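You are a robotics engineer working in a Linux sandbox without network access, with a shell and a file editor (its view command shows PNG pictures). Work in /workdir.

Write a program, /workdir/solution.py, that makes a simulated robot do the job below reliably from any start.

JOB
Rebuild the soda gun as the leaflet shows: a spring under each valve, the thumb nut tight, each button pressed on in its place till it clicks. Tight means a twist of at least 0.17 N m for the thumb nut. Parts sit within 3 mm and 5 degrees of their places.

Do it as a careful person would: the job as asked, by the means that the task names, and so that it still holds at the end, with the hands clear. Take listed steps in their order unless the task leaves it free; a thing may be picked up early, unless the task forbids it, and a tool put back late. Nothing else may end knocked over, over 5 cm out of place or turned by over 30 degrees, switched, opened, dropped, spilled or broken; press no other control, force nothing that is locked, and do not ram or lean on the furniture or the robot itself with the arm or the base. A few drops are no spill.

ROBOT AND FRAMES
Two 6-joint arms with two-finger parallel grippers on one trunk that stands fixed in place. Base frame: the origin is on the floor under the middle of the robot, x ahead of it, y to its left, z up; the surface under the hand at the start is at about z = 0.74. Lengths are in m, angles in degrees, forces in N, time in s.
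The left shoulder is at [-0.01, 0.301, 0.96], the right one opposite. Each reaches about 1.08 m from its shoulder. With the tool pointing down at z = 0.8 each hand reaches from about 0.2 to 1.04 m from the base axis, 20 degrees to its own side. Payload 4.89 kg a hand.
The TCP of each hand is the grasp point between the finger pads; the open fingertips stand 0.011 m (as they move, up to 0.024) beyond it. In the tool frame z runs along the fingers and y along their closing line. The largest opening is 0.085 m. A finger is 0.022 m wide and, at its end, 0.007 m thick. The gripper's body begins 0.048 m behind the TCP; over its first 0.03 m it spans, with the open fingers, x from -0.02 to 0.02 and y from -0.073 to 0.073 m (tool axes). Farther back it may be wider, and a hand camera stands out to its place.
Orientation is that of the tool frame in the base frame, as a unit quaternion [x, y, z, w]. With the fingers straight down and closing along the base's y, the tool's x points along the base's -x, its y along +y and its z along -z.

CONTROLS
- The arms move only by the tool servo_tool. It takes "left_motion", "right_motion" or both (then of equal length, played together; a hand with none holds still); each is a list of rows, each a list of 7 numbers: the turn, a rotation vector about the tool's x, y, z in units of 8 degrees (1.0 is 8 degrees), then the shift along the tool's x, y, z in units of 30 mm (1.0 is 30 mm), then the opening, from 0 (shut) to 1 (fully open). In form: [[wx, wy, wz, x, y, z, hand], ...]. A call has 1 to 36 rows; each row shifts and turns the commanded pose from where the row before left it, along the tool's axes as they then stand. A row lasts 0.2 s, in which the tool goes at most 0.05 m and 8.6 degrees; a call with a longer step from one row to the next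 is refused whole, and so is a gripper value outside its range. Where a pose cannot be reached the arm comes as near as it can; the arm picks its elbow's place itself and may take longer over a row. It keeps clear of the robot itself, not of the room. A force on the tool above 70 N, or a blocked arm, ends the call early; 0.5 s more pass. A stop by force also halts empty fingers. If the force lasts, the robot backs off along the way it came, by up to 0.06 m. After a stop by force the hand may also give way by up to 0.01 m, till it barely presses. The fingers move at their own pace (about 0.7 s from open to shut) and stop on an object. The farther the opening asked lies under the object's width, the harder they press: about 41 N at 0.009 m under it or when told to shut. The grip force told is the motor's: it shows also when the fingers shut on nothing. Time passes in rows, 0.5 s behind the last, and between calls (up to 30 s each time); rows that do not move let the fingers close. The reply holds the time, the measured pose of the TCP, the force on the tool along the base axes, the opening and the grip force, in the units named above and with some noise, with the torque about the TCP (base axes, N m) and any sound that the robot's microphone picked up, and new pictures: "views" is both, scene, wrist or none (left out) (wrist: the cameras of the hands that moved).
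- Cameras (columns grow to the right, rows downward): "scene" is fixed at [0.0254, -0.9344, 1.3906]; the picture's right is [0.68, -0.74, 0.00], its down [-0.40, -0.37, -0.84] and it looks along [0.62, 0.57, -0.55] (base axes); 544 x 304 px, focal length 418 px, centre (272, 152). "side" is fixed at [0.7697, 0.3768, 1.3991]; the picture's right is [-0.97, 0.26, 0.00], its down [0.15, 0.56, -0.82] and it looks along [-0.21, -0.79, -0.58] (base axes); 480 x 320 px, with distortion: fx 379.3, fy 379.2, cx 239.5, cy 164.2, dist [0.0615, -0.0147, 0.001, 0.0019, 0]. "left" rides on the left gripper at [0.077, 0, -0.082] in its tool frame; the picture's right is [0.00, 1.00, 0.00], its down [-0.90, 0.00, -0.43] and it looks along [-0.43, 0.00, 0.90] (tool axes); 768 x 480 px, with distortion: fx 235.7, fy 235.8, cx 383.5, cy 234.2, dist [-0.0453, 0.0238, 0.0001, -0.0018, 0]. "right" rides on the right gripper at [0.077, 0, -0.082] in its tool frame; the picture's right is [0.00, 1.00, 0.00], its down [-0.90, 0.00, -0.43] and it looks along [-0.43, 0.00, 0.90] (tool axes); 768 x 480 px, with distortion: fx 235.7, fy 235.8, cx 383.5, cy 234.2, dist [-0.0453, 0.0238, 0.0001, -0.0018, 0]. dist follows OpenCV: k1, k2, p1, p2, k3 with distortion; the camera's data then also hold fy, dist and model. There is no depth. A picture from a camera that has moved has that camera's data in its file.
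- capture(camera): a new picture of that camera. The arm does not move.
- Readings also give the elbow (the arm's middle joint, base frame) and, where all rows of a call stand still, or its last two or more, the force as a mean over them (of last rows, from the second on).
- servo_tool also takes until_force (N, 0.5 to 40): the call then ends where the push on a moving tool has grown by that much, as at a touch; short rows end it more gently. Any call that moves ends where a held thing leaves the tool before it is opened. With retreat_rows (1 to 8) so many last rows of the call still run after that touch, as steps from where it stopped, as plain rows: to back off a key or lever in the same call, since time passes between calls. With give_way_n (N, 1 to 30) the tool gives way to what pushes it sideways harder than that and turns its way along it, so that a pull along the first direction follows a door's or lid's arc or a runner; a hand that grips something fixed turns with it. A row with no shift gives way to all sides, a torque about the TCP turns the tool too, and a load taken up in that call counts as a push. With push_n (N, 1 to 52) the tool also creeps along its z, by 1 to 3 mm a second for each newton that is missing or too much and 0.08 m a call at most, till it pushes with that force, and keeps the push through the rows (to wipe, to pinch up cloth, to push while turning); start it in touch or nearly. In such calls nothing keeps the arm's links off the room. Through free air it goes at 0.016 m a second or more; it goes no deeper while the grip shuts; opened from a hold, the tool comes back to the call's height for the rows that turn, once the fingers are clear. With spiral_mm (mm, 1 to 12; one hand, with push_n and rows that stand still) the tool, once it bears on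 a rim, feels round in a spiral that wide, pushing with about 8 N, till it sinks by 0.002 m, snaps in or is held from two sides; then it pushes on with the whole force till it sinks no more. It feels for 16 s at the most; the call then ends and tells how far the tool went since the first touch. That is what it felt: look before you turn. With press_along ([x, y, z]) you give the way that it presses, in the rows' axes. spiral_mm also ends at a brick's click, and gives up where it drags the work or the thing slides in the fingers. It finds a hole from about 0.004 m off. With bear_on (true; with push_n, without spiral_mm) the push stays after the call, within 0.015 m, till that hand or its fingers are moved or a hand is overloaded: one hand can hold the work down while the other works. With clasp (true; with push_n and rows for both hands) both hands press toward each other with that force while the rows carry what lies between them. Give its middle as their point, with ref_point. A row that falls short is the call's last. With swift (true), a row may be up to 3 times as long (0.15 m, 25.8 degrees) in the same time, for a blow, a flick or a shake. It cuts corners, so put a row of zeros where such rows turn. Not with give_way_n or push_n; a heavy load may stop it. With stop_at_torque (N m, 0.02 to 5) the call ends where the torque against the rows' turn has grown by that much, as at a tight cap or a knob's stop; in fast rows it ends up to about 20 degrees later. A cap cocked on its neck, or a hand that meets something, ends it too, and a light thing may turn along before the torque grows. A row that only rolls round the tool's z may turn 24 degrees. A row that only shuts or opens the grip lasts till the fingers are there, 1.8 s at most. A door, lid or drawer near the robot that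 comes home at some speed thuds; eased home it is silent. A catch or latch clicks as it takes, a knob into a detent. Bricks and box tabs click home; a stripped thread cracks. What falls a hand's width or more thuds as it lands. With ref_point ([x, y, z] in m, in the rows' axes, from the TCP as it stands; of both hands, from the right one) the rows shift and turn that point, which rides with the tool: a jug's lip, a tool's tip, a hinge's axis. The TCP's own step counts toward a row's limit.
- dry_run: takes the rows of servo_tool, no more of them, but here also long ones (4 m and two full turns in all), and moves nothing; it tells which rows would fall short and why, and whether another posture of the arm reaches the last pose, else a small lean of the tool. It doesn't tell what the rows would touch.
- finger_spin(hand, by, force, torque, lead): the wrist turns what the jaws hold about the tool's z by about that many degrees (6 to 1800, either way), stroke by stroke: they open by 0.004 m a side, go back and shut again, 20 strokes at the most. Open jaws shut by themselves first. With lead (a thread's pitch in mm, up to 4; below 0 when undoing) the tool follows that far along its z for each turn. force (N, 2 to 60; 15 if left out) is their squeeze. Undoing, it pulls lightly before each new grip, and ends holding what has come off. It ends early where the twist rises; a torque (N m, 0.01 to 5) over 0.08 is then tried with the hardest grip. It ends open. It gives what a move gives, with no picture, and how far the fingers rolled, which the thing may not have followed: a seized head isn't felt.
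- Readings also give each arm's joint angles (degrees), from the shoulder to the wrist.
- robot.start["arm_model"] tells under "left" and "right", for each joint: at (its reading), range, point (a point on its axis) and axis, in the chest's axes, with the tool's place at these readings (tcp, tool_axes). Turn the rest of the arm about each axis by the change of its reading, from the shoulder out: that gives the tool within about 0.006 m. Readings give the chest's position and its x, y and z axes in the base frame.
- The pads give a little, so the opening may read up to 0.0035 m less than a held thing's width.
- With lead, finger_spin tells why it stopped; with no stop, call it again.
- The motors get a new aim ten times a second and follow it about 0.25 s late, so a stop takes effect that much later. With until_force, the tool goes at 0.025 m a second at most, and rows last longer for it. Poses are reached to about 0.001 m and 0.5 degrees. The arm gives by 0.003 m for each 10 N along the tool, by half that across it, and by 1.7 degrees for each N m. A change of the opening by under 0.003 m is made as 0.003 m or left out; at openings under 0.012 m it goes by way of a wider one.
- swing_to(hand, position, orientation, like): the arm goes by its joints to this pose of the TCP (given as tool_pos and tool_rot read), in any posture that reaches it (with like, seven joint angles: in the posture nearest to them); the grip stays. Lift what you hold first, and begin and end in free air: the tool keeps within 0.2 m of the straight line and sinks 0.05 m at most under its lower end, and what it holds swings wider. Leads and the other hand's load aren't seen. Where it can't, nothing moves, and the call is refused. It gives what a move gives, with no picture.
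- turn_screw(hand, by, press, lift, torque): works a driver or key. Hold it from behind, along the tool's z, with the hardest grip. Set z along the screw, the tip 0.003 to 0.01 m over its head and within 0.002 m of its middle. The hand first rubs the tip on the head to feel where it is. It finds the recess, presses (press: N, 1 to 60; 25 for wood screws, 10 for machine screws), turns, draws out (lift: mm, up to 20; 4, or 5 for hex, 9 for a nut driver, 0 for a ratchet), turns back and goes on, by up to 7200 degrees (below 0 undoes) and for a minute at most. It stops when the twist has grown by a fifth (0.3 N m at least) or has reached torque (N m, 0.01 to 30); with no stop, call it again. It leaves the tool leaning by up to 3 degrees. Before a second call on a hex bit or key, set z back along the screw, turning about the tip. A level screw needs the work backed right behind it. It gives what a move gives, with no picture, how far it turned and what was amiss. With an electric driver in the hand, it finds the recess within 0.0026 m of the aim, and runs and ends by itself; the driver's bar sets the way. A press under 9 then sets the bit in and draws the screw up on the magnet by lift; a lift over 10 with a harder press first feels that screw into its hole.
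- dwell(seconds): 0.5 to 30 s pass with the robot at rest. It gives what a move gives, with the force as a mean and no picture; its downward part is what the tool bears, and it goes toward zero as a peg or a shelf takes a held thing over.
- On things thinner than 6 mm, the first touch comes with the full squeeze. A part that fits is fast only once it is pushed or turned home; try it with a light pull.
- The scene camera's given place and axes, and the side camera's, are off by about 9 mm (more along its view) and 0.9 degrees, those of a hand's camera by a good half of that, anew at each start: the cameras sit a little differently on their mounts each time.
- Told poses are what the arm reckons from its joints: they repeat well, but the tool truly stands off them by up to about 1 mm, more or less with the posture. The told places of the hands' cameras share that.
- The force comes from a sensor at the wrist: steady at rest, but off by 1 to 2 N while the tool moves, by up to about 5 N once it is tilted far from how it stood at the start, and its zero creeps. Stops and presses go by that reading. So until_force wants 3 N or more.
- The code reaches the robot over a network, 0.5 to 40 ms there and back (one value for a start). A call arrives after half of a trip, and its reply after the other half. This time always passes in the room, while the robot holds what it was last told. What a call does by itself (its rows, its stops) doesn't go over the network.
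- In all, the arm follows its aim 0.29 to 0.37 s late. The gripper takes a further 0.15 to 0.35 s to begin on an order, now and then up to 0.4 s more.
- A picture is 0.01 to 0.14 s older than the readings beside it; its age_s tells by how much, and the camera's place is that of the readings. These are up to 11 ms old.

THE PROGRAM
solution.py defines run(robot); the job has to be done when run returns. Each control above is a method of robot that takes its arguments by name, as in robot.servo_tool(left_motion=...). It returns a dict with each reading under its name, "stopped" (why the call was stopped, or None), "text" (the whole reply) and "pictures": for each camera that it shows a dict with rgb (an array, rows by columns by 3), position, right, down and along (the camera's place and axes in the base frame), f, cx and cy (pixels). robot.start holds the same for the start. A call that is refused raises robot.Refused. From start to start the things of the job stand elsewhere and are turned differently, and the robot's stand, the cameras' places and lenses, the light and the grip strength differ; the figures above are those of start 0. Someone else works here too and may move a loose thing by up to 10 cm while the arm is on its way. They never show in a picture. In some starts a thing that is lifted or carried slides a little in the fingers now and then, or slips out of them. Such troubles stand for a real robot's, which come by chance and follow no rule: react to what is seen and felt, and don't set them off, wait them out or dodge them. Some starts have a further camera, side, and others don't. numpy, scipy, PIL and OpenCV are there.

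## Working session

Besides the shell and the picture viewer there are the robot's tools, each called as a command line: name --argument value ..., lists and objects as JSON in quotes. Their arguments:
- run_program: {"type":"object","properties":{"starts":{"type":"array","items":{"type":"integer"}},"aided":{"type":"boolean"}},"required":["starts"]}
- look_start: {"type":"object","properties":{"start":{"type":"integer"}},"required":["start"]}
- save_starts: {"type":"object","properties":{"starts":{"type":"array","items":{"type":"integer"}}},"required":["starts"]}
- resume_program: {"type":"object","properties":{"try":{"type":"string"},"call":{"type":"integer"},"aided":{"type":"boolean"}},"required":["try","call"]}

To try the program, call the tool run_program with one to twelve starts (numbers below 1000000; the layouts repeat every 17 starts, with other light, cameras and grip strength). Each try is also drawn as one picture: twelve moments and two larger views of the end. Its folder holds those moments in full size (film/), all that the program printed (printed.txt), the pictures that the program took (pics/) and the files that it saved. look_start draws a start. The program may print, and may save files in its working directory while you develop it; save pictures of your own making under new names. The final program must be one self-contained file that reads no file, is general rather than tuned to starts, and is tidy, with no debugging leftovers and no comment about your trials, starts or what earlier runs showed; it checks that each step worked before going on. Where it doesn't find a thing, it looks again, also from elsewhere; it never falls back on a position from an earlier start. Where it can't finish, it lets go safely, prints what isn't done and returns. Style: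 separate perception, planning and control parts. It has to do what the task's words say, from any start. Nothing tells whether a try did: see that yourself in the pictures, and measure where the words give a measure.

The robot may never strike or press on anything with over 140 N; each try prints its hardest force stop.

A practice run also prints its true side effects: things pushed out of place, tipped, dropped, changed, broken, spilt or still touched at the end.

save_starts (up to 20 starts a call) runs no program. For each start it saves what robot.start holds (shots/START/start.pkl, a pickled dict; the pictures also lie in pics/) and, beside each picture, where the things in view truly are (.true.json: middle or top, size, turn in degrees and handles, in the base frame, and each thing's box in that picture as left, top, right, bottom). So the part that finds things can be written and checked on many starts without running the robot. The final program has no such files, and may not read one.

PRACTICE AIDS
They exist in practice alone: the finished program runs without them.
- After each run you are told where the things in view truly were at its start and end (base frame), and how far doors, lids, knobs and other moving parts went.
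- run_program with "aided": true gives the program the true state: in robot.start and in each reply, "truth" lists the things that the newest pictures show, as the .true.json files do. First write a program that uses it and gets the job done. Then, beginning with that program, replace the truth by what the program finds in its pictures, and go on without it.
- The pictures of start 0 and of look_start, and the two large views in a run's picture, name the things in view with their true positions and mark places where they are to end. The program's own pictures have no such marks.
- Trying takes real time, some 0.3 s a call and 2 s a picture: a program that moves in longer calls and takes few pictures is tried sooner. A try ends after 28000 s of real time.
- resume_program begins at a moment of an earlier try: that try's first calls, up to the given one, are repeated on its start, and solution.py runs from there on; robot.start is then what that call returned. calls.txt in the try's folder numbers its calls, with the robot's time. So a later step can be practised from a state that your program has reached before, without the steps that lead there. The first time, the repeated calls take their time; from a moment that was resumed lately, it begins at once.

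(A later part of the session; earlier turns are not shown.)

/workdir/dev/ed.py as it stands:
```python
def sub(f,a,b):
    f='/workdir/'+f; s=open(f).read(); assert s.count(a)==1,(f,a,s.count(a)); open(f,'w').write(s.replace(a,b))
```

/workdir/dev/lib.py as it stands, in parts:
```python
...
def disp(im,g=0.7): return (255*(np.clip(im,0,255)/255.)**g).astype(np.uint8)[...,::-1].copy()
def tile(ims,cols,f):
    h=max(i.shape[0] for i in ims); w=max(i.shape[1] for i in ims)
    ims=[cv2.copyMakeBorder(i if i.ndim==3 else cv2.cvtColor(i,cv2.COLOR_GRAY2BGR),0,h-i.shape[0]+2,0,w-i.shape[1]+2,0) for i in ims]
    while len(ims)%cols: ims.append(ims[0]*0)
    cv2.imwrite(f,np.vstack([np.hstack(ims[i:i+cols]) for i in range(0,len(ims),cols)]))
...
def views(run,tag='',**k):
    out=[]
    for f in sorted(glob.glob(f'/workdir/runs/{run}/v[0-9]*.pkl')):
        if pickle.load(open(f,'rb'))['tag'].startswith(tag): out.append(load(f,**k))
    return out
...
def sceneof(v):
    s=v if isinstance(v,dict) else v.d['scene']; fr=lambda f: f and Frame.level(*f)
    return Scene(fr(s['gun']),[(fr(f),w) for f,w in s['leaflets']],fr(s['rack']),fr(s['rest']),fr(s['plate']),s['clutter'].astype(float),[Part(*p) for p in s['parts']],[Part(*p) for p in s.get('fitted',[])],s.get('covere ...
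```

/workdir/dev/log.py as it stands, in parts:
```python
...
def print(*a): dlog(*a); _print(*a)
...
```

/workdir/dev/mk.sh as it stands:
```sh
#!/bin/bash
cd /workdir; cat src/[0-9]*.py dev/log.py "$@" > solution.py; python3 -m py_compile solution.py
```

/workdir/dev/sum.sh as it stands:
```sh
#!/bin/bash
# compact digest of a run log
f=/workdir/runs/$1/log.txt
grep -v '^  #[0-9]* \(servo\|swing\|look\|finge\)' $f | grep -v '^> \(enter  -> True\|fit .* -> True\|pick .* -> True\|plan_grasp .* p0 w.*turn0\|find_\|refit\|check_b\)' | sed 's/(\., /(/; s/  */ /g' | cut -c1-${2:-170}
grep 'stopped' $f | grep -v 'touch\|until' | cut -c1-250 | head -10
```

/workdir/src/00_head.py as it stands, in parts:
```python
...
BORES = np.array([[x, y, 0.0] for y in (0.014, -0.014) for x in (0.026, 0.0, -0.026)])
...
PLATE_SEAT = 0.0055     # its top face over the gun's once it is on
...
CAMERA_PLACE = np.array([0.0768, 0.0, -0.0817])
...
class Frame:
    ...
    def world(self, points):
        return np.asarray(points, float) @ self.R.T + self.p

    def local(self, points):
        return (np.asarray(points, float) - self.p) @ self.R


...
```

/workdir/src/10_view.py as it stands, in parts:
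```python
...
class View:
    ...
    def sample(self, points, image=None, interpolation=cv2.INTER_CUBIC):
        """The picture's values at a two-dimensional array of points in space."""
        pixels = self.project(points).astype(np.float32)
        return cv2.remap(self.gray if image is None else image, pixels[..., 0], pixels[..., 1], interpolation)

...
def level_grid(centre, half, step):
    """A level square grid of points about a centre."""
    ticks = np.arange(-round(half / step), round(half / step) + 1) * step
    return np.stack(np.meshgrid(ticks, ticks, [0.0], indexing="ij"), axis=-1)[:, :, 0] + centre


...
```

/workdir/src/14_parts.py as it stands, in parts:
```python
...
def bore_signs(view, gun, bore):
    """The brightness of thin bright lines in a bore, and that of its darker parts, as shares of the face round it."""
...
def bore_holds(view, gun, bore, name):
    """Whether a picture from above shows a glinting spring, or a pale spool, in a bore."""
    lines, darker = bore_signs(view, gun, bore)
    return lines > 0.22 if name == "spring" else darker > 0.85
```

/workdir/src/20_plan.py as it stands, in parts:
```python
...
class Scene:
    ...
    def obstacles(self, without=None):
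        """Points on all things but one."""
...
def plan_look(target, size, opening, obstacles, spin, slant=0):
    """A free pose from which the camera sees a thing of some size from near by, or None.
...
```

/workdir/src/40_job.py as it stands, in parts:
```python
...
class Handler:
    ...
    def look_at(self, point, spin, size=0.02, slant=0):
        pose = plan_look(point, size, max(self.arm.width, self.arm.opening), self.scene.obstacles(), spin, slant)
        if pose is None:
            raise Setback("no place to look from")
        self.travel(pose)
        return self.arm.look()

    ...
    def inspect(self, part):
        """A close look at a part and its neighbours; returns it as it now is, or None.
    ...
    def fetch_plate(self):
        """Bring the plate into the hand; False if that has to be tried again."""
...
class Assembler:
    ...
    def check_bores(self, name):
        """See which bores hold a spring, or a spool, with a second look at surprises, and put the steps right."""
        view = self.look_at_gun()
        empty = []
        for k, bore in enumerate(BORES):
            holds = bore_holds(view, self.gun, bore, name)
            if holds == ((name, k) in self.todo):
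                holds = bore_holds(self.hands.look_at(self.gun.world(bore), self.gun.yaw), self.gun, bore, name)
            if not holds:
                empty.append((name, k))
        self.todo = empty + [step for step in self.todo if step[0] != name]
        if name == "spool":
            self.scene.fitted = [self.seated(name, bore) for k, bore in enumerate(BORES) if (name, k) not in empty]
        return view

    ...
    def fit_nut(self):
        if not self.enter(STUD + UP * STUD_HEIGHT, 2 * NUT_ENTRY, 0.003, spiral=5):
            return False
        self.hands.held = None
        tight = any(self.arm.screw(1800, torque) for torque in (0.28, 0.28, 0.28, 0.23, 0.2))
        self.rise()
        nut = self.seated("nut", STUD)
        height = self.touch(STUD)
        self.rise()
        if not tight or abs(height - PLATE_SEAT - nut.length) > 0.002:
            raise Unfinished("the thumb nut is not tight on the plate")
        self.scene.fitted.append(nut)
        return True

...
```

```bash
cd /workdir; cat > dev/s2.sh <<'EOF'
#!/bin/bash
for r in /workdir/runs/$1*; do r=$(basename $r); echo == $r; dev/sum.sh $r 150 | grep -v "^> inspect.*-> [a-z]*\[[-0-9. ]*\] 0\.[5-9]" | grep -v 'bore_signs\|calibrate\|fetch_plate.*True\|plan_plate_grasp -> G\|finge' | head -${2:-50}; grep bore_signs /workdir/runs/$r/log.txt | sed 's/.*(\(....\)[0-9]*, \(....\).*/\1,\2/' | tr '\n' ' '; echo; echo snaps $(grep -c snap /workdir/runs/$r/log.txt); grep finge /workdir/runs/$r/log.txt | sed 's/.*torque.: \([0-9.]*\).*{/\1 {/' | cut -c1-130; tail -5 /workdir/runs/$r/printed.txt; done
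EOF
chmod +x dev/s2.sh; dev/s2.sh 023
```

```text
== 023_start3402
> survey (.) -> None 34.8s
> plan_grasp -> Grasp([ 0.9307 -0.0701 0.771 ] s-30 p-10 w0.012 turn0) 0.1s
> put_away (.) -> None 0.2s
> survey (.) -> None 29.8s
> spot_on_gun -> None 2.7s
> search_gun (spool) -> None 3.5s
> survey (.) -> None 21.9s
> inspect (spool[ 0.5151 -0.1257 0.746 ] axis[ 1. -0.05 0. ] 0.74) -> spool[ 0.5153 -0.1256 0.746 ] axis[1. 0. 0.] 0.67 6.0s
> plan_grasp -> Grasp([ 0.5369 -0.1256 0.7654] s0 p50 w0.006 turn-90) 0.0s
> put_away (.) -> None 0.2s
> touch -> 0.0221 0.0s
END calls 426 clock 1100 real 2418 cpu 153
  #98 servo17  t230.4 p[0.7, -0.4608, 0.8743] F[0.0, -0.2, 1.0] w0.0000 f26 {'stopped': 'stopped in row 9 (right hand): the held thing left the tool; the commanded pose is now the measured one'}
  #181 servo14  t402.8 p[0.5727, -0.1481, 0.8661] F[0.6, 0.4, 0.9] w0.0000 f29 {'stopped': 'stopped in row 7 (right hand): the held thing left the tool; the commanded pose is now the measured one'}
1.38,0.27 0.86,0.33 0.61,0.21 0.62,0.13 0.33,0.12 0.51,0.09 2.35,0.28 0.69,0.36 0.59,0.25 0.47,0.12 0.27,0.16 0.46,0.08 1.01,2.57 0.63,2.36 0.83,1.59 0.83,2.00 0.72,1.77 0.92,1.54 
snaps 6
EXC enter Setback the held thing has left the fingers
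EXC fit Setback the held thing has left the fingers
EXC enter Setback the held thing has left the fingers
EXC fit Setback the held thing has left the fingers
0.28 {'fingers rolled': 960.0, 'strokes': 6}
0.28 {'fingers rolled': 900.0, 'strokes': 6}
0.28 {'stopped': 'the twist at the wrist rose to the torque asked for', 'fingers rolled': 316.0, 'strokes': 4}
== 023_start3404
> survey (.) -> None 29.6s
> survey (.) -> None 26.3s
> inspect (spool[ 0.5856 -0.325 0.758 ] axis[ 0.12 -0.99 0. ] 0.73) -> spool[ 0.5851 -0.325 0.758 ] axis[ 0.12 -0.99 0. ] 0.76 7.0s
> put_away (.) -> None 0.2s
> inspect (spool[ 0.7609 -0.4237 0.746 ] axis[-1. 0. 0.] 0.74) -> spool[ 0.7602 -0.424 0.746 ] axis[-1. 0. 0.] 0.67 6.4s
> plan_grasp -> Grasp([ 0.7759 -0.424 0.7679] s0 p30 w0.012 turn0) 0.1s
> put_away (.) -> None 0.9s
> inspect (spool[ 0.5204 -0.008 0.746 ] axis[-1. 0.09 -0. ] 0.67) -> spool[ 0.5201 -0.0081 0.746 ] axis[-0.99 0.1 0. ] 0.68 4.5s
> plan_grasp -> Grasp([ 0.5013 -0.0061 0.767 ] s-6 p-40 w0.006 turn90) 0.0s
> put_away (.) -> None 0.1s
> inspect (spool[0.6204 0.012 0.746 ] axis[ 0.29 -0.96 0. ] 0.76) -> spool[0.6083 0.005 0.746 ] axis[-0.77 -0.64 0. ] 0.65 6.7s
> plan_grasp -> Grasp([ 0.5939 -0.0071 0.767 ] s40 p-40 w0.006 turn90) 0.0s
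> put_away (.) -> None 0.1s
> touch -> 0.0220 0.0s
END calls 427 clock 1097 real 2498 cpu 144
  #121 servo4  t252.3 p[0.585, -0.2948, 0.8293] F[-0.2, 0.9, 0.1] w0.0000 f34 {'stopped': 'stopped in row 4 (right hand): the held thing left the tool; the commanded pose is now the measured one'}
  #142 servo2  t292.5 p[0.7971, -0.4252, 0.8231] F[0.1, 1.0, -0.2] w0.0000 f35 {'stopped': 'stopped in row 1 (right hand): the held thing left the tool; the commanded pose is now the measured one'}
0.94,0.31 0.87,0.36 0.82,0.19 0.70,0.14 0.95,0.18 0.79,0.12 0.87,2.66 0.75,2.31 0.84,1.52 0.79,1.95 0.74,1.67 0.93,1.51 
snaps 6
EXC pick Setback the held thing has left the fingers
EXC fit Setback the held thing has left the fingers
EXC pick Setback the held thing has left the fingers
EXC fit Setback the held thing has left the fingers
0.28 {'fingers rolled': 960.0, 'strokes': 6}
0.28 {'fingers rolled': 900.0, 'strokes': 6}
0.28 {'stopped': 'the twist at the wrist rose to the torque asked for', 'fingers rolled': 308.0, 'strokes': 4}
== 023_start3405
> survey (.) -> None 37.1s
> touch -> 0.0220 0.0s
> survey (.) -> None 18.4s
> plan_grasp -> Grasp([ 0.7238 -0.3389 0.7692] s0 p-40 w0.016 turn0) 7.0s
> put_away (.) -> None 0.2s
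END calls 338 clock 874 real 1961 cpu 116
0.92,0.31 0.77,0.38 0.97,0.27 0.63,0.14 0.44,0.11 0.43,0.12 0.84,2.55 0.61,2.28 0.80,1.59 0.85,2.02 0.79,1.77 0.82,1.61 
snaps 6
0.28 {'fingers rolled': 960.0, 'strokes': 6}
0.28 {'fingers rolled': 900.0, 'strokes': 6}
0.28 {'stopped': 'the twist at the wrist rose to the torque asked for', 'fingers rolled': 312.0, 'strokes': 4}
== 023_start3409
> survey (.) -> None 30.2s
> touch -> 0.0233 0.0s
> pick (red[ 0.6405 -0.545 0.747 ] 0.80) -> False 0.1s
> inspect (red[ 0.6405 -0.545 0.747 ] 0.80) -> None 0.6s
END calls 298 clock 796 real 1845 cpu 81
0.53,0.30 0.28,0.42 0.54,0.20 0.34,0.20 0.23,0.20 0.30,0.14 0.72,2.78 0.69,2.44 0.79,1.63 0.72,2.21 0.65,1.87 0.64,1.68 
snaps 6
0.28 {'fingers rolled': 970.0, 'strokes': 6}
0.28 {'fingers rolled': 900.0, 'strokes': 6}
0.28 {'stopped': 'the twist at the wrist rose to the torque asked for', 'fingers rolled': 315.0, 'strokes': 4}
```

```bash
cd /workdir && cat > dev/ends.py <<'EOF'
import sys,glob,cv2,numpy as np
ims=[]
for r in sorted(glob.glob('/workdir/runs/'+sys.argv[1]+'*')):
    im=cv2.imread(r+'/film.png'); im=im[600:]
    cv2.putText(im,r[-13:],(5,18),0,0.6,(0,255,0),2)
    ims.append(cv2.resize(im,None,fx=0.75,fy=0.75,interpolation=cv2.INTER_AREA))
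while len(ims)%2: ims.append(ims[0]*0)
cv2.imwrite('/tmp/ends.png',np.vstack([np.hstack(ims[i:i+2]) for i in range(0,len(ims),2)]))
EOF
python3 dev/ends.py 023; ls runs/023_start3409/film | tail -5; cat > dev/y1.py <<'EOF'
exec(open('/workdir/dev/lib.py').read())
ims=[]
for run in sys.argv[1:]:
    for v in views(run,'check_bores')[:1]:
        g=sceneof(v).gun
        grid=level_grid(np.zeros(3),0.04,0.0002)[:,70:-70]
        im=v.sample(g.world(grid),v.rgb); ims.append(disp(im,0.6))
        print(run,[tuple(np.round(bore_signs(v,g,b),2)) for b in BORES], g.local(v.camera.p))
tile(ims,6,'/tmp/b.png')
EOF
python3 dev/y1.py 022_start3407 022_start3408 023_start3402 023_start3404 023_start3405 023_start3409
```

```text
07_271s.png
08_337s.png
09_485s.png
10_652s.png
11_796s.png
022_start3407 [(np.float32(1.0), np.float32(0.33)), (np.float32(0.64), np.float32(0.43)), (np.float32(0.81), np.float32(0.2)), (np.float32(0.5), np.float32(0.2)), (np.float32(1.07), np.float32(0.2)), (np.float32(0.56), np.float32(0.11))] [-0.0047 -0.0007  0.1277]
022_start3408 [(np.float32(1.01), np.float32(0.31)), (np.float32(1.06), np.float32(0.25)), (np.float32(0.91), np.float32(0.17)), (np.float32(0.8), np.float32(0.14)), (np.float32(0.29), np.float32(0.17)), (np.float32(0.47), np.float32(0.12))] [-0.0071 -0.0008  0.139 ]
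023_start3402 [(np.float32(1.39), np.float32(0.27)), (np.float32(0.86), np.float32(0.34)), (np.float32(0.61), np.float32(0.21)), (np.float32(0.62), np.float32(0.14)), (np.float32(0.33), np.float32(0.13)), (np.float32(0.51), np.float32(0.09))] [-0.0076  0.0018  0.1273]
023_start3404 [(np.float32(0.95), np.float32(0.32)), (np.float32(0.87), np.float32(0.36)), (np.float32(0.82), np.float32(0.19)), (np.float32(0.71), np.float32(0.15)), (np.float32(0.95), np.float32(0.19)), (np.float32(0.79), np.float32(0.13))] [-0.0068  0.0016  0.1299]
023_start3405 [(np.float32(0.92), np.float32(0.32)), (np.float32(0.78), np.float32(0.39)), (np.float32(0.98), np.float32(0.27)), (np.float32(0.64), np.float32(0.14)), (np.float32(0.45), np.float32(0.12)), (np.float32(0.44), np.float32(0.12))] [-0.0095  0.0062  0.1383]
023_start3409 [(np.float32(0.54), np.float32(0.3)), (np.float32(0.28), np.float32(0.42)), (np.float32(0.54), np.float32(0.21)), (np.float32(0.34), np.float32(0.21)), (np.float32(0.24), np.float32(0.21)), (np.float32(0.3), np.float32(0.14))] [-0.009  -0.0041  0.1371]
```

View /tmp/ends.png

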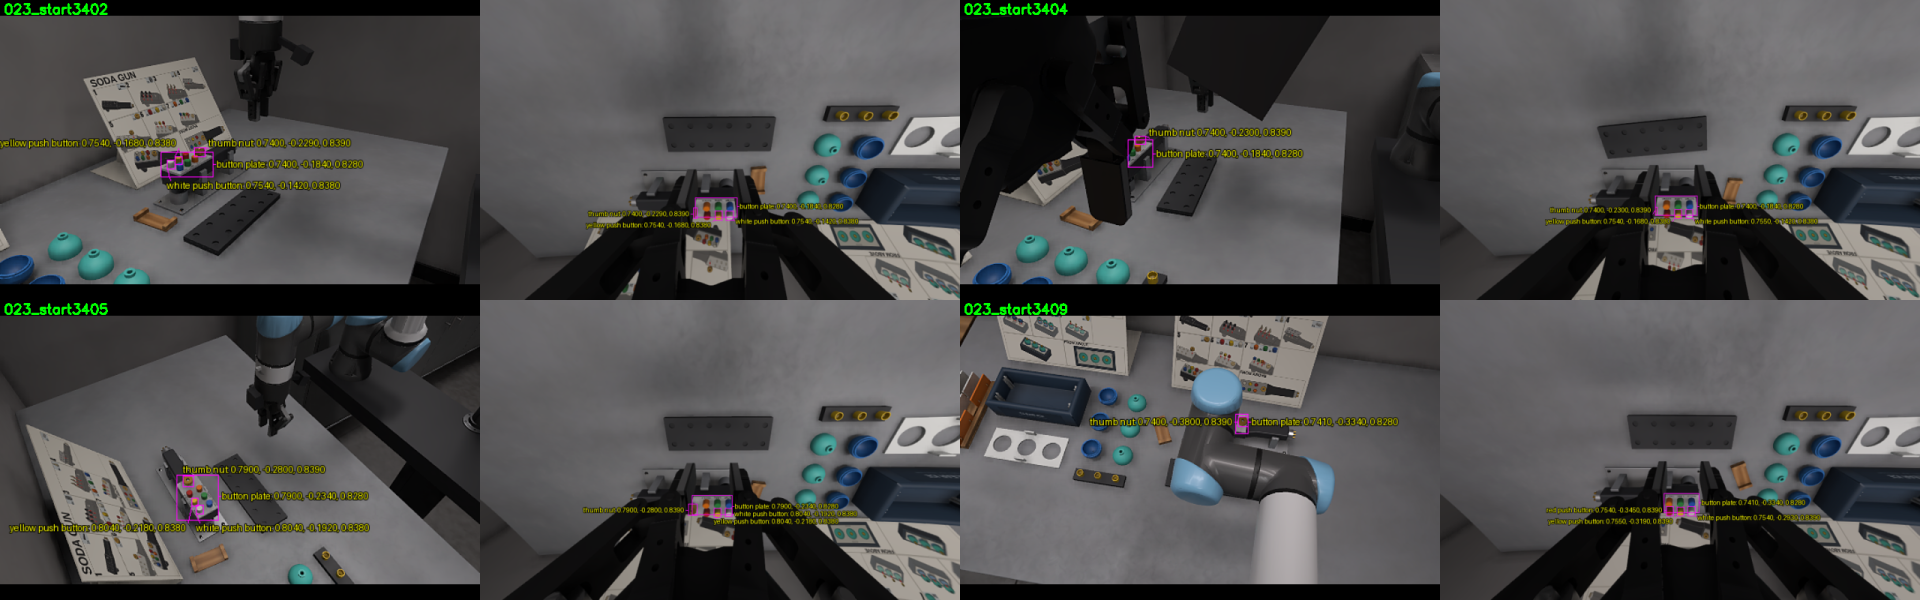

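View /tmp/b.png

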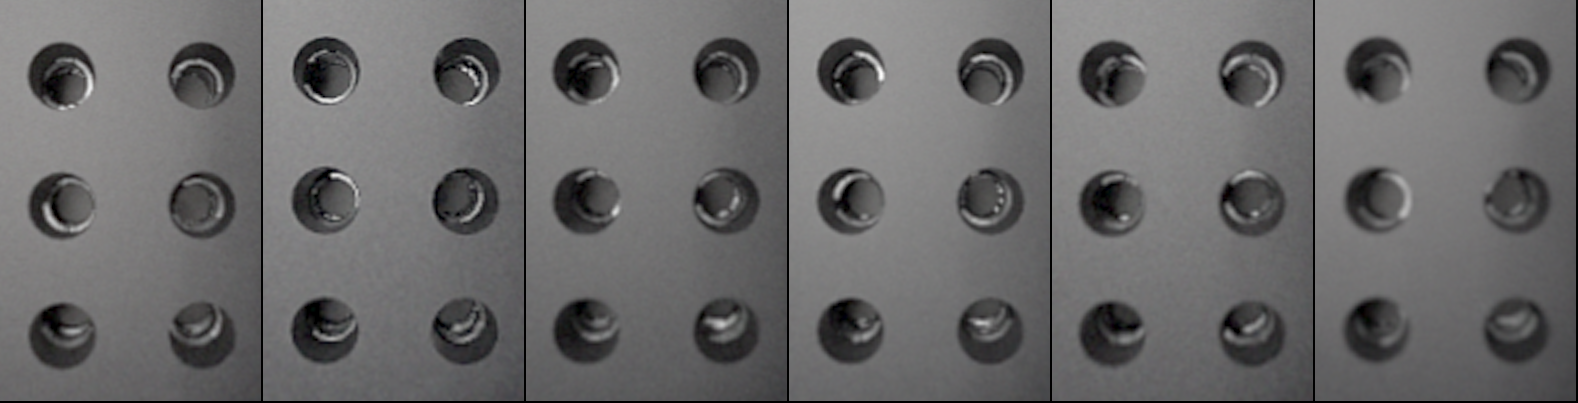

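```bash
cd /workdir && cat > /tmp/e.py <<'EOF'
exec(open('/workdir/dev/ed.py').read())
sub('src/40_job.py','''with a second look at surprises, and put the steps right."""''','''with more looks at surprises, and put the steps right."""''')
sub('src/40_job.py','''                holds = bore_holds(self.hands.look_at(self.gun.world(bore), self.gun.yaw), self.gun, bore, name)
''','''                looks = (self.hands.look_at(self.gun.world(bore), spin, slant=8) for spin in (-90, 0, 90))
                holds = any(bore_holds(look, self.gun, bore, name) for look in looks)
''')
sub('src/40_job.py','abs(height - PLATE_SEAT - nut.length) > 0.002:','abs(height - PLATE_SEAT - nut.length) > 0.003:')
EOF
python3 /tmp/e.py; dev/mk.sh; cat > dev/y2.py <<'EOF'
exec(open('/workdir/dev/lib.py').read())
for run in ['022_start3407','023_start3402','023_start3405','023_start3409','020_start23']:
    v=views(run,'check_bores')[0]; sc=sceneof(v)
    for b in BORES[[0,5]]:
        out=[]
        for s in (-90,0,90):
            p=plan_look(sc.gun.world(b),0.02,0.058,sc.obstacles(),s,8)
            out.append(p and (sc.gun.local(p.world(CAMERA_PLACE))-b).round(3))
        print(run,out)
EOF
python3 dev/y2.py; nproc; grep -n "pick (red" -B12 -A12 runs/023_start3409/log.txt | cut -c1-220
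```

```text
022_start3407 [array([-0.019,  0.   ,  0.134]), array([-0.   , -0.019,  0.134]), array([ 0.019, -0.   ,  0.134])]
022_start3407 [array([-0.019,  0.   ,  0.134]), array([-0.   , -0.019,  0.134]), array([ 0.019, -0.   ,  0.134])]
023_start3402 [array([-0.019,  0.   ,  0.134]), array([-0.   , -0.019,  0.134]), array([ 0.019, -0.   ,  0.134])]
023_start3402 [array([-0.019,  0.   ,  0.134]), array([-0.   , -0.019,  0.134]), array([ 0.019, -0.   ,  0.134])]
023_start3405 [array([-0.019, -0.   ,  0.134]), array([ 0.   , -0.019,  0.134]), array([0.019, 0.   , 0.134])]
023_start3405 [array([-0.019, -0.   ,  0.134]), array([ 0.   , -0.019,  0.134]), array([0.019, 0.   , 0.134])]
023_start3409 [array([-0.019, -0.   ,  0.134]), array([ 0.   , -0.019,  0.134]), array([0.019, 0.   , 0.134])]
023_start3409 [array([-0.019, -0.   ,  0.134]), array([ 0.   , -0.019,  0.134]), array([0.019, 0.   , 0.134])]
020_start23 [array([-0.019, -0.   ,  0.134]), array([ 0.   , -0.019,  0.134]), array([0.019, 0.   , 0.134])]
020_start23 [array([-0.019, -0.   ,  0.134]), array([ 0.   , -0.019,  0.134]), array([0.019, 0.   , 0.134])]
2
```

```bash
cd /workdir && grep -n "^> pick.*False" -B12 -A14 runs/023_start3409/log.txt | cut -c1-250; grep -n "plan_grasp.*7.0s" -B8 -A3 runs/023_start3405/log.txt | cut -c1-200
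```

```text
297-  #205 servo4  t593.0 p[0.7399, -0.3797, 0.8998] F[-1.4, 1.3, 0.6] w0.0000 f17 
298-> fit (., nut, None) -> True 1.7s
299-  #206 servo12  t596.2 p[0.642, -0.6229, 0.8002] F[-1.0, 0.6, 0.6] w0.0282 f0 
300-  #207 swing  t597.1 p[0.641, -0.6221, 0.8003] F[-1.3, 1.1, 0.8] w0.0282 f0 
301-  #208 look inspect red 0.6413 -0.5452 0.7470
302-> inspect (., red[ 0.6413 -0.5452  0.747 ] 0.78) -> red[ 0.6405 -0.545   0.747 ] 0.80 0.8s
303-> plan_grasp  -> Grasp([ 0.6405 -0.545   0.771 ] s-90 p0 w0.016 turn0) 0.0s
304-  #209 servo4  t599.4 p[0.6401, -0.5452, 0.8112] F[-1.0, 0.4, 1.1] w0.0282 f0 
305-  #210 servo8 {'until_force': 4.0} t601.6 p[0.6406, -0.5447, 0.7712] F[-0.8, 0.5, 0.6] w0.0282 f0 
306-  #211 servo1  t602.9 p[0.6406, -0.5447, 0.7712] F[-1.3, 0.7, 0.7] w0.0000 f17 
307-  #212 servo1  t604.4 p[0.6406, -0.5447, 0.7712] F[-1.0, 0.8, 0.9] w0.0282 f0 
308-  #213 servo4  t605.9 p[0.6406, -0.5444, 0.811] F[-1.2, 1.0, -0.2] w0.0282 f0 
309:> pick (., red[ 0.6405 -0.545   0.747 ] 0.80) -> False 0.1s
310-  #214 servo6  t607.9 p[0.6786, -0.6117, 0.8002] F[-1.4, 1.4, 0.6] w0.0282 f0 
311-  #215 look inspect red 0.6405 -0.5450 0.7470
312-> inspect (., red[ 0.6405 -0.545   0.747 ] 0.80) -> None 0.6s
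313-  #216 servo6  t610.4 p[0.6291, -0.6981, 0.7999] F[-1.0, 1.5, 0.6] w0.0282 f0 
314-  #217 look inspect red 0.6294 -0.6214 0.7470
315-  #218 servo15  t614.6 p[0.6046, -0.6225, 0.8379] F[-1.0, 0.0, 1.1] w0.0282 f0 
316-  #219 look inspect red 0.6294 -0.6214 0.7470
317-  #220 servo14  t618.2 p[0.6297, -0.6475, 0.8375] F[-0.6, 0.7, 1.1] w0.0282 f0 
318-  #221 look inspect red 0.6294 -0.6214 0.7470
319-  #222 servo14  t621.9 p[0.6544, -0.6227, 0.8373] F[-1.5, 2.0, -0.6] w0.0282 f0 
320-  #223 look inspect red 0.6294 -0.6214 0.7470
321-  #224 servo14  t625.5 p[0.6296, -0.5979, 0.8374] F[-1.8, 2.2, -0.5] w0.0282 f0 
322-  #225 look inspect red 0.6294 -0.6214 0.7470
323-> inspect (., red[ 0.6294 -0.6214  0.747 ] 0.84) -> red[ 0.6295 -0.6228  0.747 ] 0.76 3.5s
402-  #288 look inspect green 0.7349 -0.3388 0.7470
403-  #289 servo15  t755.1 p[0.734, -0.328, 0.8793] F[-2.1, 1.8, -2.4] w0.0283 f0 
404-  #290 look inspect green 0.7349 -0.3388 0.7470
405-  #291 servo19  t760.0 p[0.7317, -0.3389, 0.8189] F[-0.6, 0.9, 0.2] w0.0283 f0 
406-  #292 look inspect green 0.7349 -0.3388 0.7470
407-  #293 servo19  t765.0 p[0.7344, -0.3496, 0.8795] F[2.4, -1.0, 1.4] w0.0283 f0 
408-  #294 look inspect green 0.7349 -0.3388 0.7470
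409-> inspect (., green[ 0.7349 -0.3388  0.747 ] 0.86) -> green[ 0.7348 -0.3389  0.747 ] 0.74 4.7s
410:> plan_grasp  -> Grasp([ 0.7238 -0.3389  0.7692] s0 p-40 w0.016 turn0) 7.0s
411-  #295 servo14  t778.2 p[0.7054, -0.3392, 0.8028] F[-1.0, 1.2, -0.6] w0.0283 f0 
412-  #296 servo8 {'until_force': 4.0} t780.5 p[0.723, -0.3395, 0.7689] F[-1.6, 1.2, -0.3] w0.0283 f0 
413-  #297 servo1  t781.9 p[0.723, -0.3394, 0.769] F[-1.1, 0.9, -0.3] w0.0161 f44 
```

run_program --starts '[3410,3411,3412,3413]'

```text
start 3410: the program ran to its end; ended at 817 s after 328 calls; force stops 0; side effects: none; picture: runs/024_start3410/film.png
truly, at the start (base frame, m): valve spring middle [0.376, -0.291, 0.748], turned -29.0 degrees; valve spool middle [0.775, -0.221, 0.754], turned -87.0 degrees; valve spring middle [0.773, -0.092, 0.748], turned 101.0 degrees; valve spool middle [0.624, -0.381, 0.754], turned 60.0 degrees; valve spring middle [0.511, -0.496, 0.748], turned 113.0 degrees; valve spool middle [0.536, -0.447, 0.754], turned -156.0 degrees; valve spring middle [0.533, -0.054, 0.748], turned -95.0 degrees; valve spool middle [0.781, -0.054, 0.754], turned 52.0 degrees; valve spring middle [0.412, -0.227, 0.748], turned 112.0 degrees; valve spool middle [0.748, -0.252, 0.754], turned 58.0 degrees; valve spring middle [0.456, -0.367, 0.748], turned 31.0 degrees; valve spool middle [0.543, -0.573, 0.754], turned -27.0 degrees; button plate middle [0.683, -0.125, 0.756], turned 29.0 degrees; thumb nut middle [0.78, -0.516, 0.748], turned -31.0 degrees; white push button middle [0.61, -0.637, 0.747], turned 6.0 degrees; yellow push button middle [0.609, -0.27, 0.747], turned 69.0 degrees
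truly, at the end (base frame, m): valve spring middle [0.705, -0.294, 0.805], turned -27.0 degrees; valve spool middle [0.677, -0.268, 0.827], turned -57.0 degrees; valve spring middle [0.677, -0.243, 0.805], turned 105.0 degrees; valve spool middle [0.705, -0.243, 0.827], turned 140.0 degrees; valve spring middle [0.705, -0.243, 0.805], turned 86.0 degrees; valve spool middle [0.705, -0.294, 0.827], turned -156.0 degrees; valve spring middle [0.677, -0.294, 0.805], turned -110.0 degrees; valve spool middle [0.677, -0.242, 0.827], turned 51.0 degrees; valve spring middle [0.705, -0.268, 0.805], turned 87.0 degrees; valve spool middle [0.677, -0.294, 0.827], turned 57.0 degrees; valve spring middle [0.676, -0.269, 0.805], turned 35.0 degrees; valve spool middle [0.705, -0.268, 0.827], turned -28.0 degrees; button plate middle [0.69, -0.284, 0.828], turned -90.0 degrees; thumb nut middle [0.69, -0.33, 0.839], turned -57.0 degrees; white push button middle [0.705, -0.242, 0.838], turned 6.0 degrees; yellow push button middle [0.705, -0.268, 0.838], turned -12.0 degrees

start 3411: the program ran to its end; ended at 806 s after 320 calls; force stops 0; side effects: none; picture: runs/024_start3411/film.png
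truly, at the start (base frame, m): valve spring middle [0.623, 0.039, 0.748], turned 117.0 degrees; valve spool middle [0.514, -0.369, 0.754], turned -29.0 degrees; valve spring middle [0.429, -0.249, 0.748], turned 159.0 degrees; valve spool middle [0.503, -0.14, 0.754], turned -111.0 degrees; valve spring middle [0.48, -0.029, 0.748], turned 64.0 degrees; valve spool middle [0.663, -0.285, 0.754], turned 163.0 degrees; valve spring middle [0.667, 0.001, 0.748], turned -9.0 degrees; valve spool middle [0.561, 0.012, 0.754], turned 62.0 degrees; valve spring middle [0.511, -0.336, 0.748], turned -118.0 degrees; valve spool middle [0.655, -0.323, 0.754], turned 4.0 degrees; valve spring middle [0.662, -0.175, 0.748], turned 119.0 degrees; valve spool middle [0.644, -0.51, 0.754], turned -8.0 degrees; button plate middle [0.766, 0.008, 0.756], turned -21.0 degrees; thumb nut middle [0.621, -0.434, 0.748], turned -6.0 degrees; white push button middle [0.833, -0.257, 0.747], turned 173.0 degrees; yellow push button middle [0.597, -0.348, 0.747], turned -57.0 degrees
truly, at the end (base frame, m): valve spring middle [0.726, -0.169, 0.805], turned 105.0 degrees; valve spool middle [0.754, -0.195, 0.827], turned -29.0 degrees; valve spring middle [0.754, -0.195, 0.805], turned 165.0 degrees; valve spool middle [0.754, -0.169, 0.827], turned -111.0 degrees; valve spring middle [0.755, -0.144, 0.805], turned 74.0 degrees; valve spool middle [0.726, -0.169, 0.827], turned 92.0 degrees; valve spring middle [0.727, -0.143, 0.805], turned 40.0 degrees; valve spool middle [0.727, -0.143, 0.827], turned 61.0 degrees; valve spring middle [0.755, -0.169, 0.805], turned -103.0 degrees; valve spool middle [0.726, -0.195, 0.827], turned -46.0 degrees; valve spring middle [0.726, -0.195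, 0.805], turned 34.0 degrees; valve spool middle [0.755, -0.143, 0.827], turned -9.0 degrees; button plate middle [0.74, -0.185, 0.828], turned -90.0 degrees; thumb nut middle [0.74, -0.23, 0.839], turned -77.0 degrees; white push button middle [0.756, -0.143, 0.838], turned -123.0 degrees; yellow push button middle [0.754, -0.169, 0.839], turned -56.0 degrees

start 3412: the program ran to its end; ended at 887 s after 320 calls; force stops 0; side effects: none; picture: runs/024_start3412/film.png
truly, at the start (base frame, m): valve spring middle [0.513, -0.081, 0.748], turned -96.0 degrees; valve spool middle [0.864, -0.11, 0.754], turned 68.0 degrees; valve spring middle [0.554, -0.088, 0.748], turned -109.0 degrees; valve spool middle [0.804, -0.067, 0.754], turned 73.0 degrees; valve spring middle [0.512, -0.395, 0.748], turned 44.0 degrees; valve spool middle [0.711, -0.311, 0.754], turned 40.0 degrees; valve spring middle [0.507, -0.33, 0.748], turned 116.0 degrees; valve spring middle [0.67, -0.36, 0.748], turned -102.0 degrees; valve spool middle [0.858, -0.212, 0.754], turned 157.0 degrees; valve spring middle [0.786, -0.417, 0.748], turned -81.0 degrees; valve spool middle [0.737, -0.071, 0.754], turned 38.0 degrees; button plate middle [0.767, -0.009, 0.756], turned 7.0 degrees; thumb nut middle [0.718, -0.429, 0.748], turned 59.0 degrees; white push button middle [0.614, -0.517, 0.747], turned -138.0 degrees; yellow push button middle [0.715, -0.229, 0.747], turned -133.0 degrees; red push button middle [0.604, -0.342, 0.747], turned 65.0 degrees
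truly, at the end (base frame, m): valve spring middle [0.805, -0.142, 0.805], turned -115.0 degrees; valve spool middle [0.777, -0.143, 0.827], turned 88.0 degrees; valve spring middle [0.777, -0.142, 0.805], turned -15.0 degrees; valve spool middle [0.777, -0.195, 0.827], turned 73.0 degrees; valve spring middle [0.805, -0.195, 0.805], turned 46.0 degrees; valve spool middle [0.805, -0.194, 0.827], turned -16.0 degrees; valve spring middle [0.805, -0.168, 0.805], turned 103.0 degrees; valve spring middle [0.777, -0.194, 0.805], turned -83.0 degrees; valve spool middle [0.777, -0.168, 0.827], turned 78.0 degrees; valve spring middle [0.777, -0.169, 0.805], turned -88.0 degrees; valve spool middle [0.805, -0.169, 0.827], turned 35.0 degrees; button plate middle [0.791, -0.184, 0.828], turned -90.0 degrees; thumb nut middle [0.79, -0.23, 0.839], turned 35.0 degrees; white push button middle [0.805, -0.143, 0.838], turned -139.0 degrees; yellow push button middle [0.805, -0.169, 0.838], turned -43.0 degrees; red push button middle [0.805, -0.195, 0.838], turned 65.0 degrees

start 3413: the program ran to its end; ended at 870 s after 342 calls; force stops 0; side effects: none; picture: runs/024_start3413/film.png
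truly, at the start (base frame, m): valve spring middle [0.619, -0.269, 0.748], turned 104.0 degrees; valve spool middle [0.793, -0.098, 0.754], turned -134.0 degrees; valve spring middle [0.68, -0.584, 0.748], turned -176.0 degrees; valve spool middle [0.97, -0.448, 0.754], turned 100.0 degrees; valve spring middle [0.78, -0.574, 0.748], turned -48.0 degrees; valve spool middle [0.731, -0.513, 0.754], turned -40.0 degrees; valve spring middle [0.811, -0.149, 0.748], turned 9.0 degrees; valve spool middle [0.773, -0.492, 0.754], turned -156.0 degrees; valve spring middle [0.821, -0.485, 0.748], turned -154.0 degrees; valve spool middle [0.764, -0.685, 0.754], turned -52.0 degrees; valve spring middle [0.814, -0.31, 0.748], turned -13.0 degrees; valve spool middle [0.974, -0.396, 0.754], turned -84.0 degrees; button plate middle [0.896, -0.182, 0.756], turned 7.0 degrees; thumb nut middle [0.867, -0.579, 0.748], turned -108.0 degrees; white push button middle [0.972, -0.252, 0.747], turned -150.0 degrees; yellow push button middle [0.969, -0.362, 0.747], turned 134.0 degrees
truly, at the end (base frame, m): valve spring middle [0.905, -0.345, 0.805], turned 105.0 degrees; valve spool middle [0.877, -0.344, 0.827], turned -135.0 degrees; valve spring middle [0.904, -0.319, 0.805], turned -166.0 degrees; valve spool middle [0.877, -0.318, 0.827], turned 161.0 degrees; valve spring middle [0.905, -0.292, 0.805], turned -38.0 degrees; valve spool middle [0.905, -0.344, 0.827], turned -39.0 degrees; valve spring middle [0.876, -0.292, 0.805], turned -16.0 degrees; valve spool middle [0.904, -0.318, 0.827], turned -156.0 degrees; valve spring middle [0.877, -0.319, 0.805], turned 137.0 degrees; valve spool middle [0.905, -0.292, 0.827], turned -52.0 degrees; valve spring middle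 [0.876, -0.344, 0.805], turned -65.0 degrees; valve spool middle [0.877, -0.292, 0.827], turned -173.0 degrees; button plate middle [0.891, -0.334, 0.828], turned -90.0 degrees; thumb nut middle [0.89, -0.38, 0.839], turned -145.0 degrees; white push button middle [0.904, -0.292, 0.839], turned -158.0 degrees; yellow push button middle [0.905, -0.318, 0.838], turned 66.0 degrees
```

```bash
cd /workdir; dev/s2.sh 024; python3 dev/ends.py 024
```

```text
== 024_start3410
> survey (.) -> None 33.7s
> plan_grasp -> Grasp([ 0.7496 -0.2503 0.7809] s10 p10 w0.006 turn0) 1.6s
> put_away (.) -> None 1.0s
> touch -> 0.0219 0.0s
> survey (.) -> None 13.2s
END calls 328 clock 817 real 1561 cpu 99
0.93,0.27 0.93,0.30 0.72,0.20 1.35,0.19 1.14,0.21 0.68,0.11 0.79,2.90 0.76,2.39 0.88,1.51 0.96,2.09 0.84,1.80 0.92,1.48 
snaps 6
0.28 {'fingers rolled': 970.0, 'strokes': 6}
0.28 {'fingers rolled': 890.0, 'strokes': 6}
0.28 {'stopped': 'the twist at the wrist rose to the torque asked for', 'fingers rolled': 319.0, 'strokes': 4}
== 024_start3411
> survey (.) -> None 34.3s
> search_gun (plate) -> None 2.1s
> survey (.) -> None 31.8s
> fetch_plate (.) -> False 31.8s
> fit (plate, None) -> False 31.8s
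> touch -> 0.0227 0.0s
END calls 320 clock 806 real 1563 cpu 113
  #178 servo4  t358.2 p[0.7645, 0.0089, 0.8105] F[0.7, -0.2, 0.0] w0.0403 f0 {'stopped': 'stopped in row 4 (right hand): the held thing left the tool; the commanded pose is now the measured one'}
0.58,0.26 0.40,0.36 0.78,0.19 0.83,0.15 0.55,0.13 0.49,0.12 0.91,2.68 0.72,2.37 0.80,1.73 0.82,2.05 0.63,1.77 0.77,1.58 
snaps 7
EXC fetch_plate Setback the held thing has left the fingers
EXC fit Setback the held thing has left the fingers
0.28 {'fingers rolled': 960.0, 'strokes': 6}
0.28 {'fingers rolled': 900.0, 'strokes': 6}
0.28 {'stopped': 'the twist at the wrist rose to the torque asked for', 'fingers rolled': 321.0, 'strokes': 4}
== 024_start3412
> survey (.) -> None 37.2s
> pick (spring[ 0.5531 -0.0884 0.748 ] 0.66) -> False 0.1s
> inspect (spring[ 0.5531 -0.0884 0.748 ] 0.66) -> None 1.5s
> touch -> 0.0223 0.0s
END calls 320 clock 887 real 1689 cpu 99
0.73,0.29 1.09,0.30 0.42,0.16 0.79,0.16 0.94,0.14 0.42,0.07 1.03,2.86 0.93,2.47 1.04,1.47 0.96,2.28 0.96,1.69 0.94,1.44 
snaps 6
0.28 {'fingers rolled': 960.0, 'strokes': 6}
0.28 {'fingers rolled': 900.0, 'strokes': 6}
0.28 {'stopped': 'the twist at the wrist rose to the torque asked for', 'fingers rolled': 315.0, 'strokes': 4}
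== 024_start3413
> survey (.) -> None 36.7s
> touch -> 0.0224 0.0s
> plan_grasp -> Grasp([ 0.9709 -0.2541 0.7709] s-120 p10 w0.016 turn0) 0.1s
> put_away (.) -> None 1.0s
> survey (.) -> None 14.1s
END calls 342 clock 870 real 1638 cpu 105
0.58,0.34 0.40,0.35 0.39,0.22 1.03,0.25 0.41,0.20 0.16,0.13 0.79,0.29 0.82,2.57 0.72,2.33 0.77,1.55 0.71,2.01 0.66,1.70 0.84,1.50 
snaps 6
0.28 {'fingers rolled': 970.0, 'strokes': 6}
0.28 {'fingers rolled': 900.0, 'strokes': 6}
0.28 {'stopped': 'the twist at the wrist rose to the torque asked for', 'fingers rolled': 320.0, 'strokes': 4}
```

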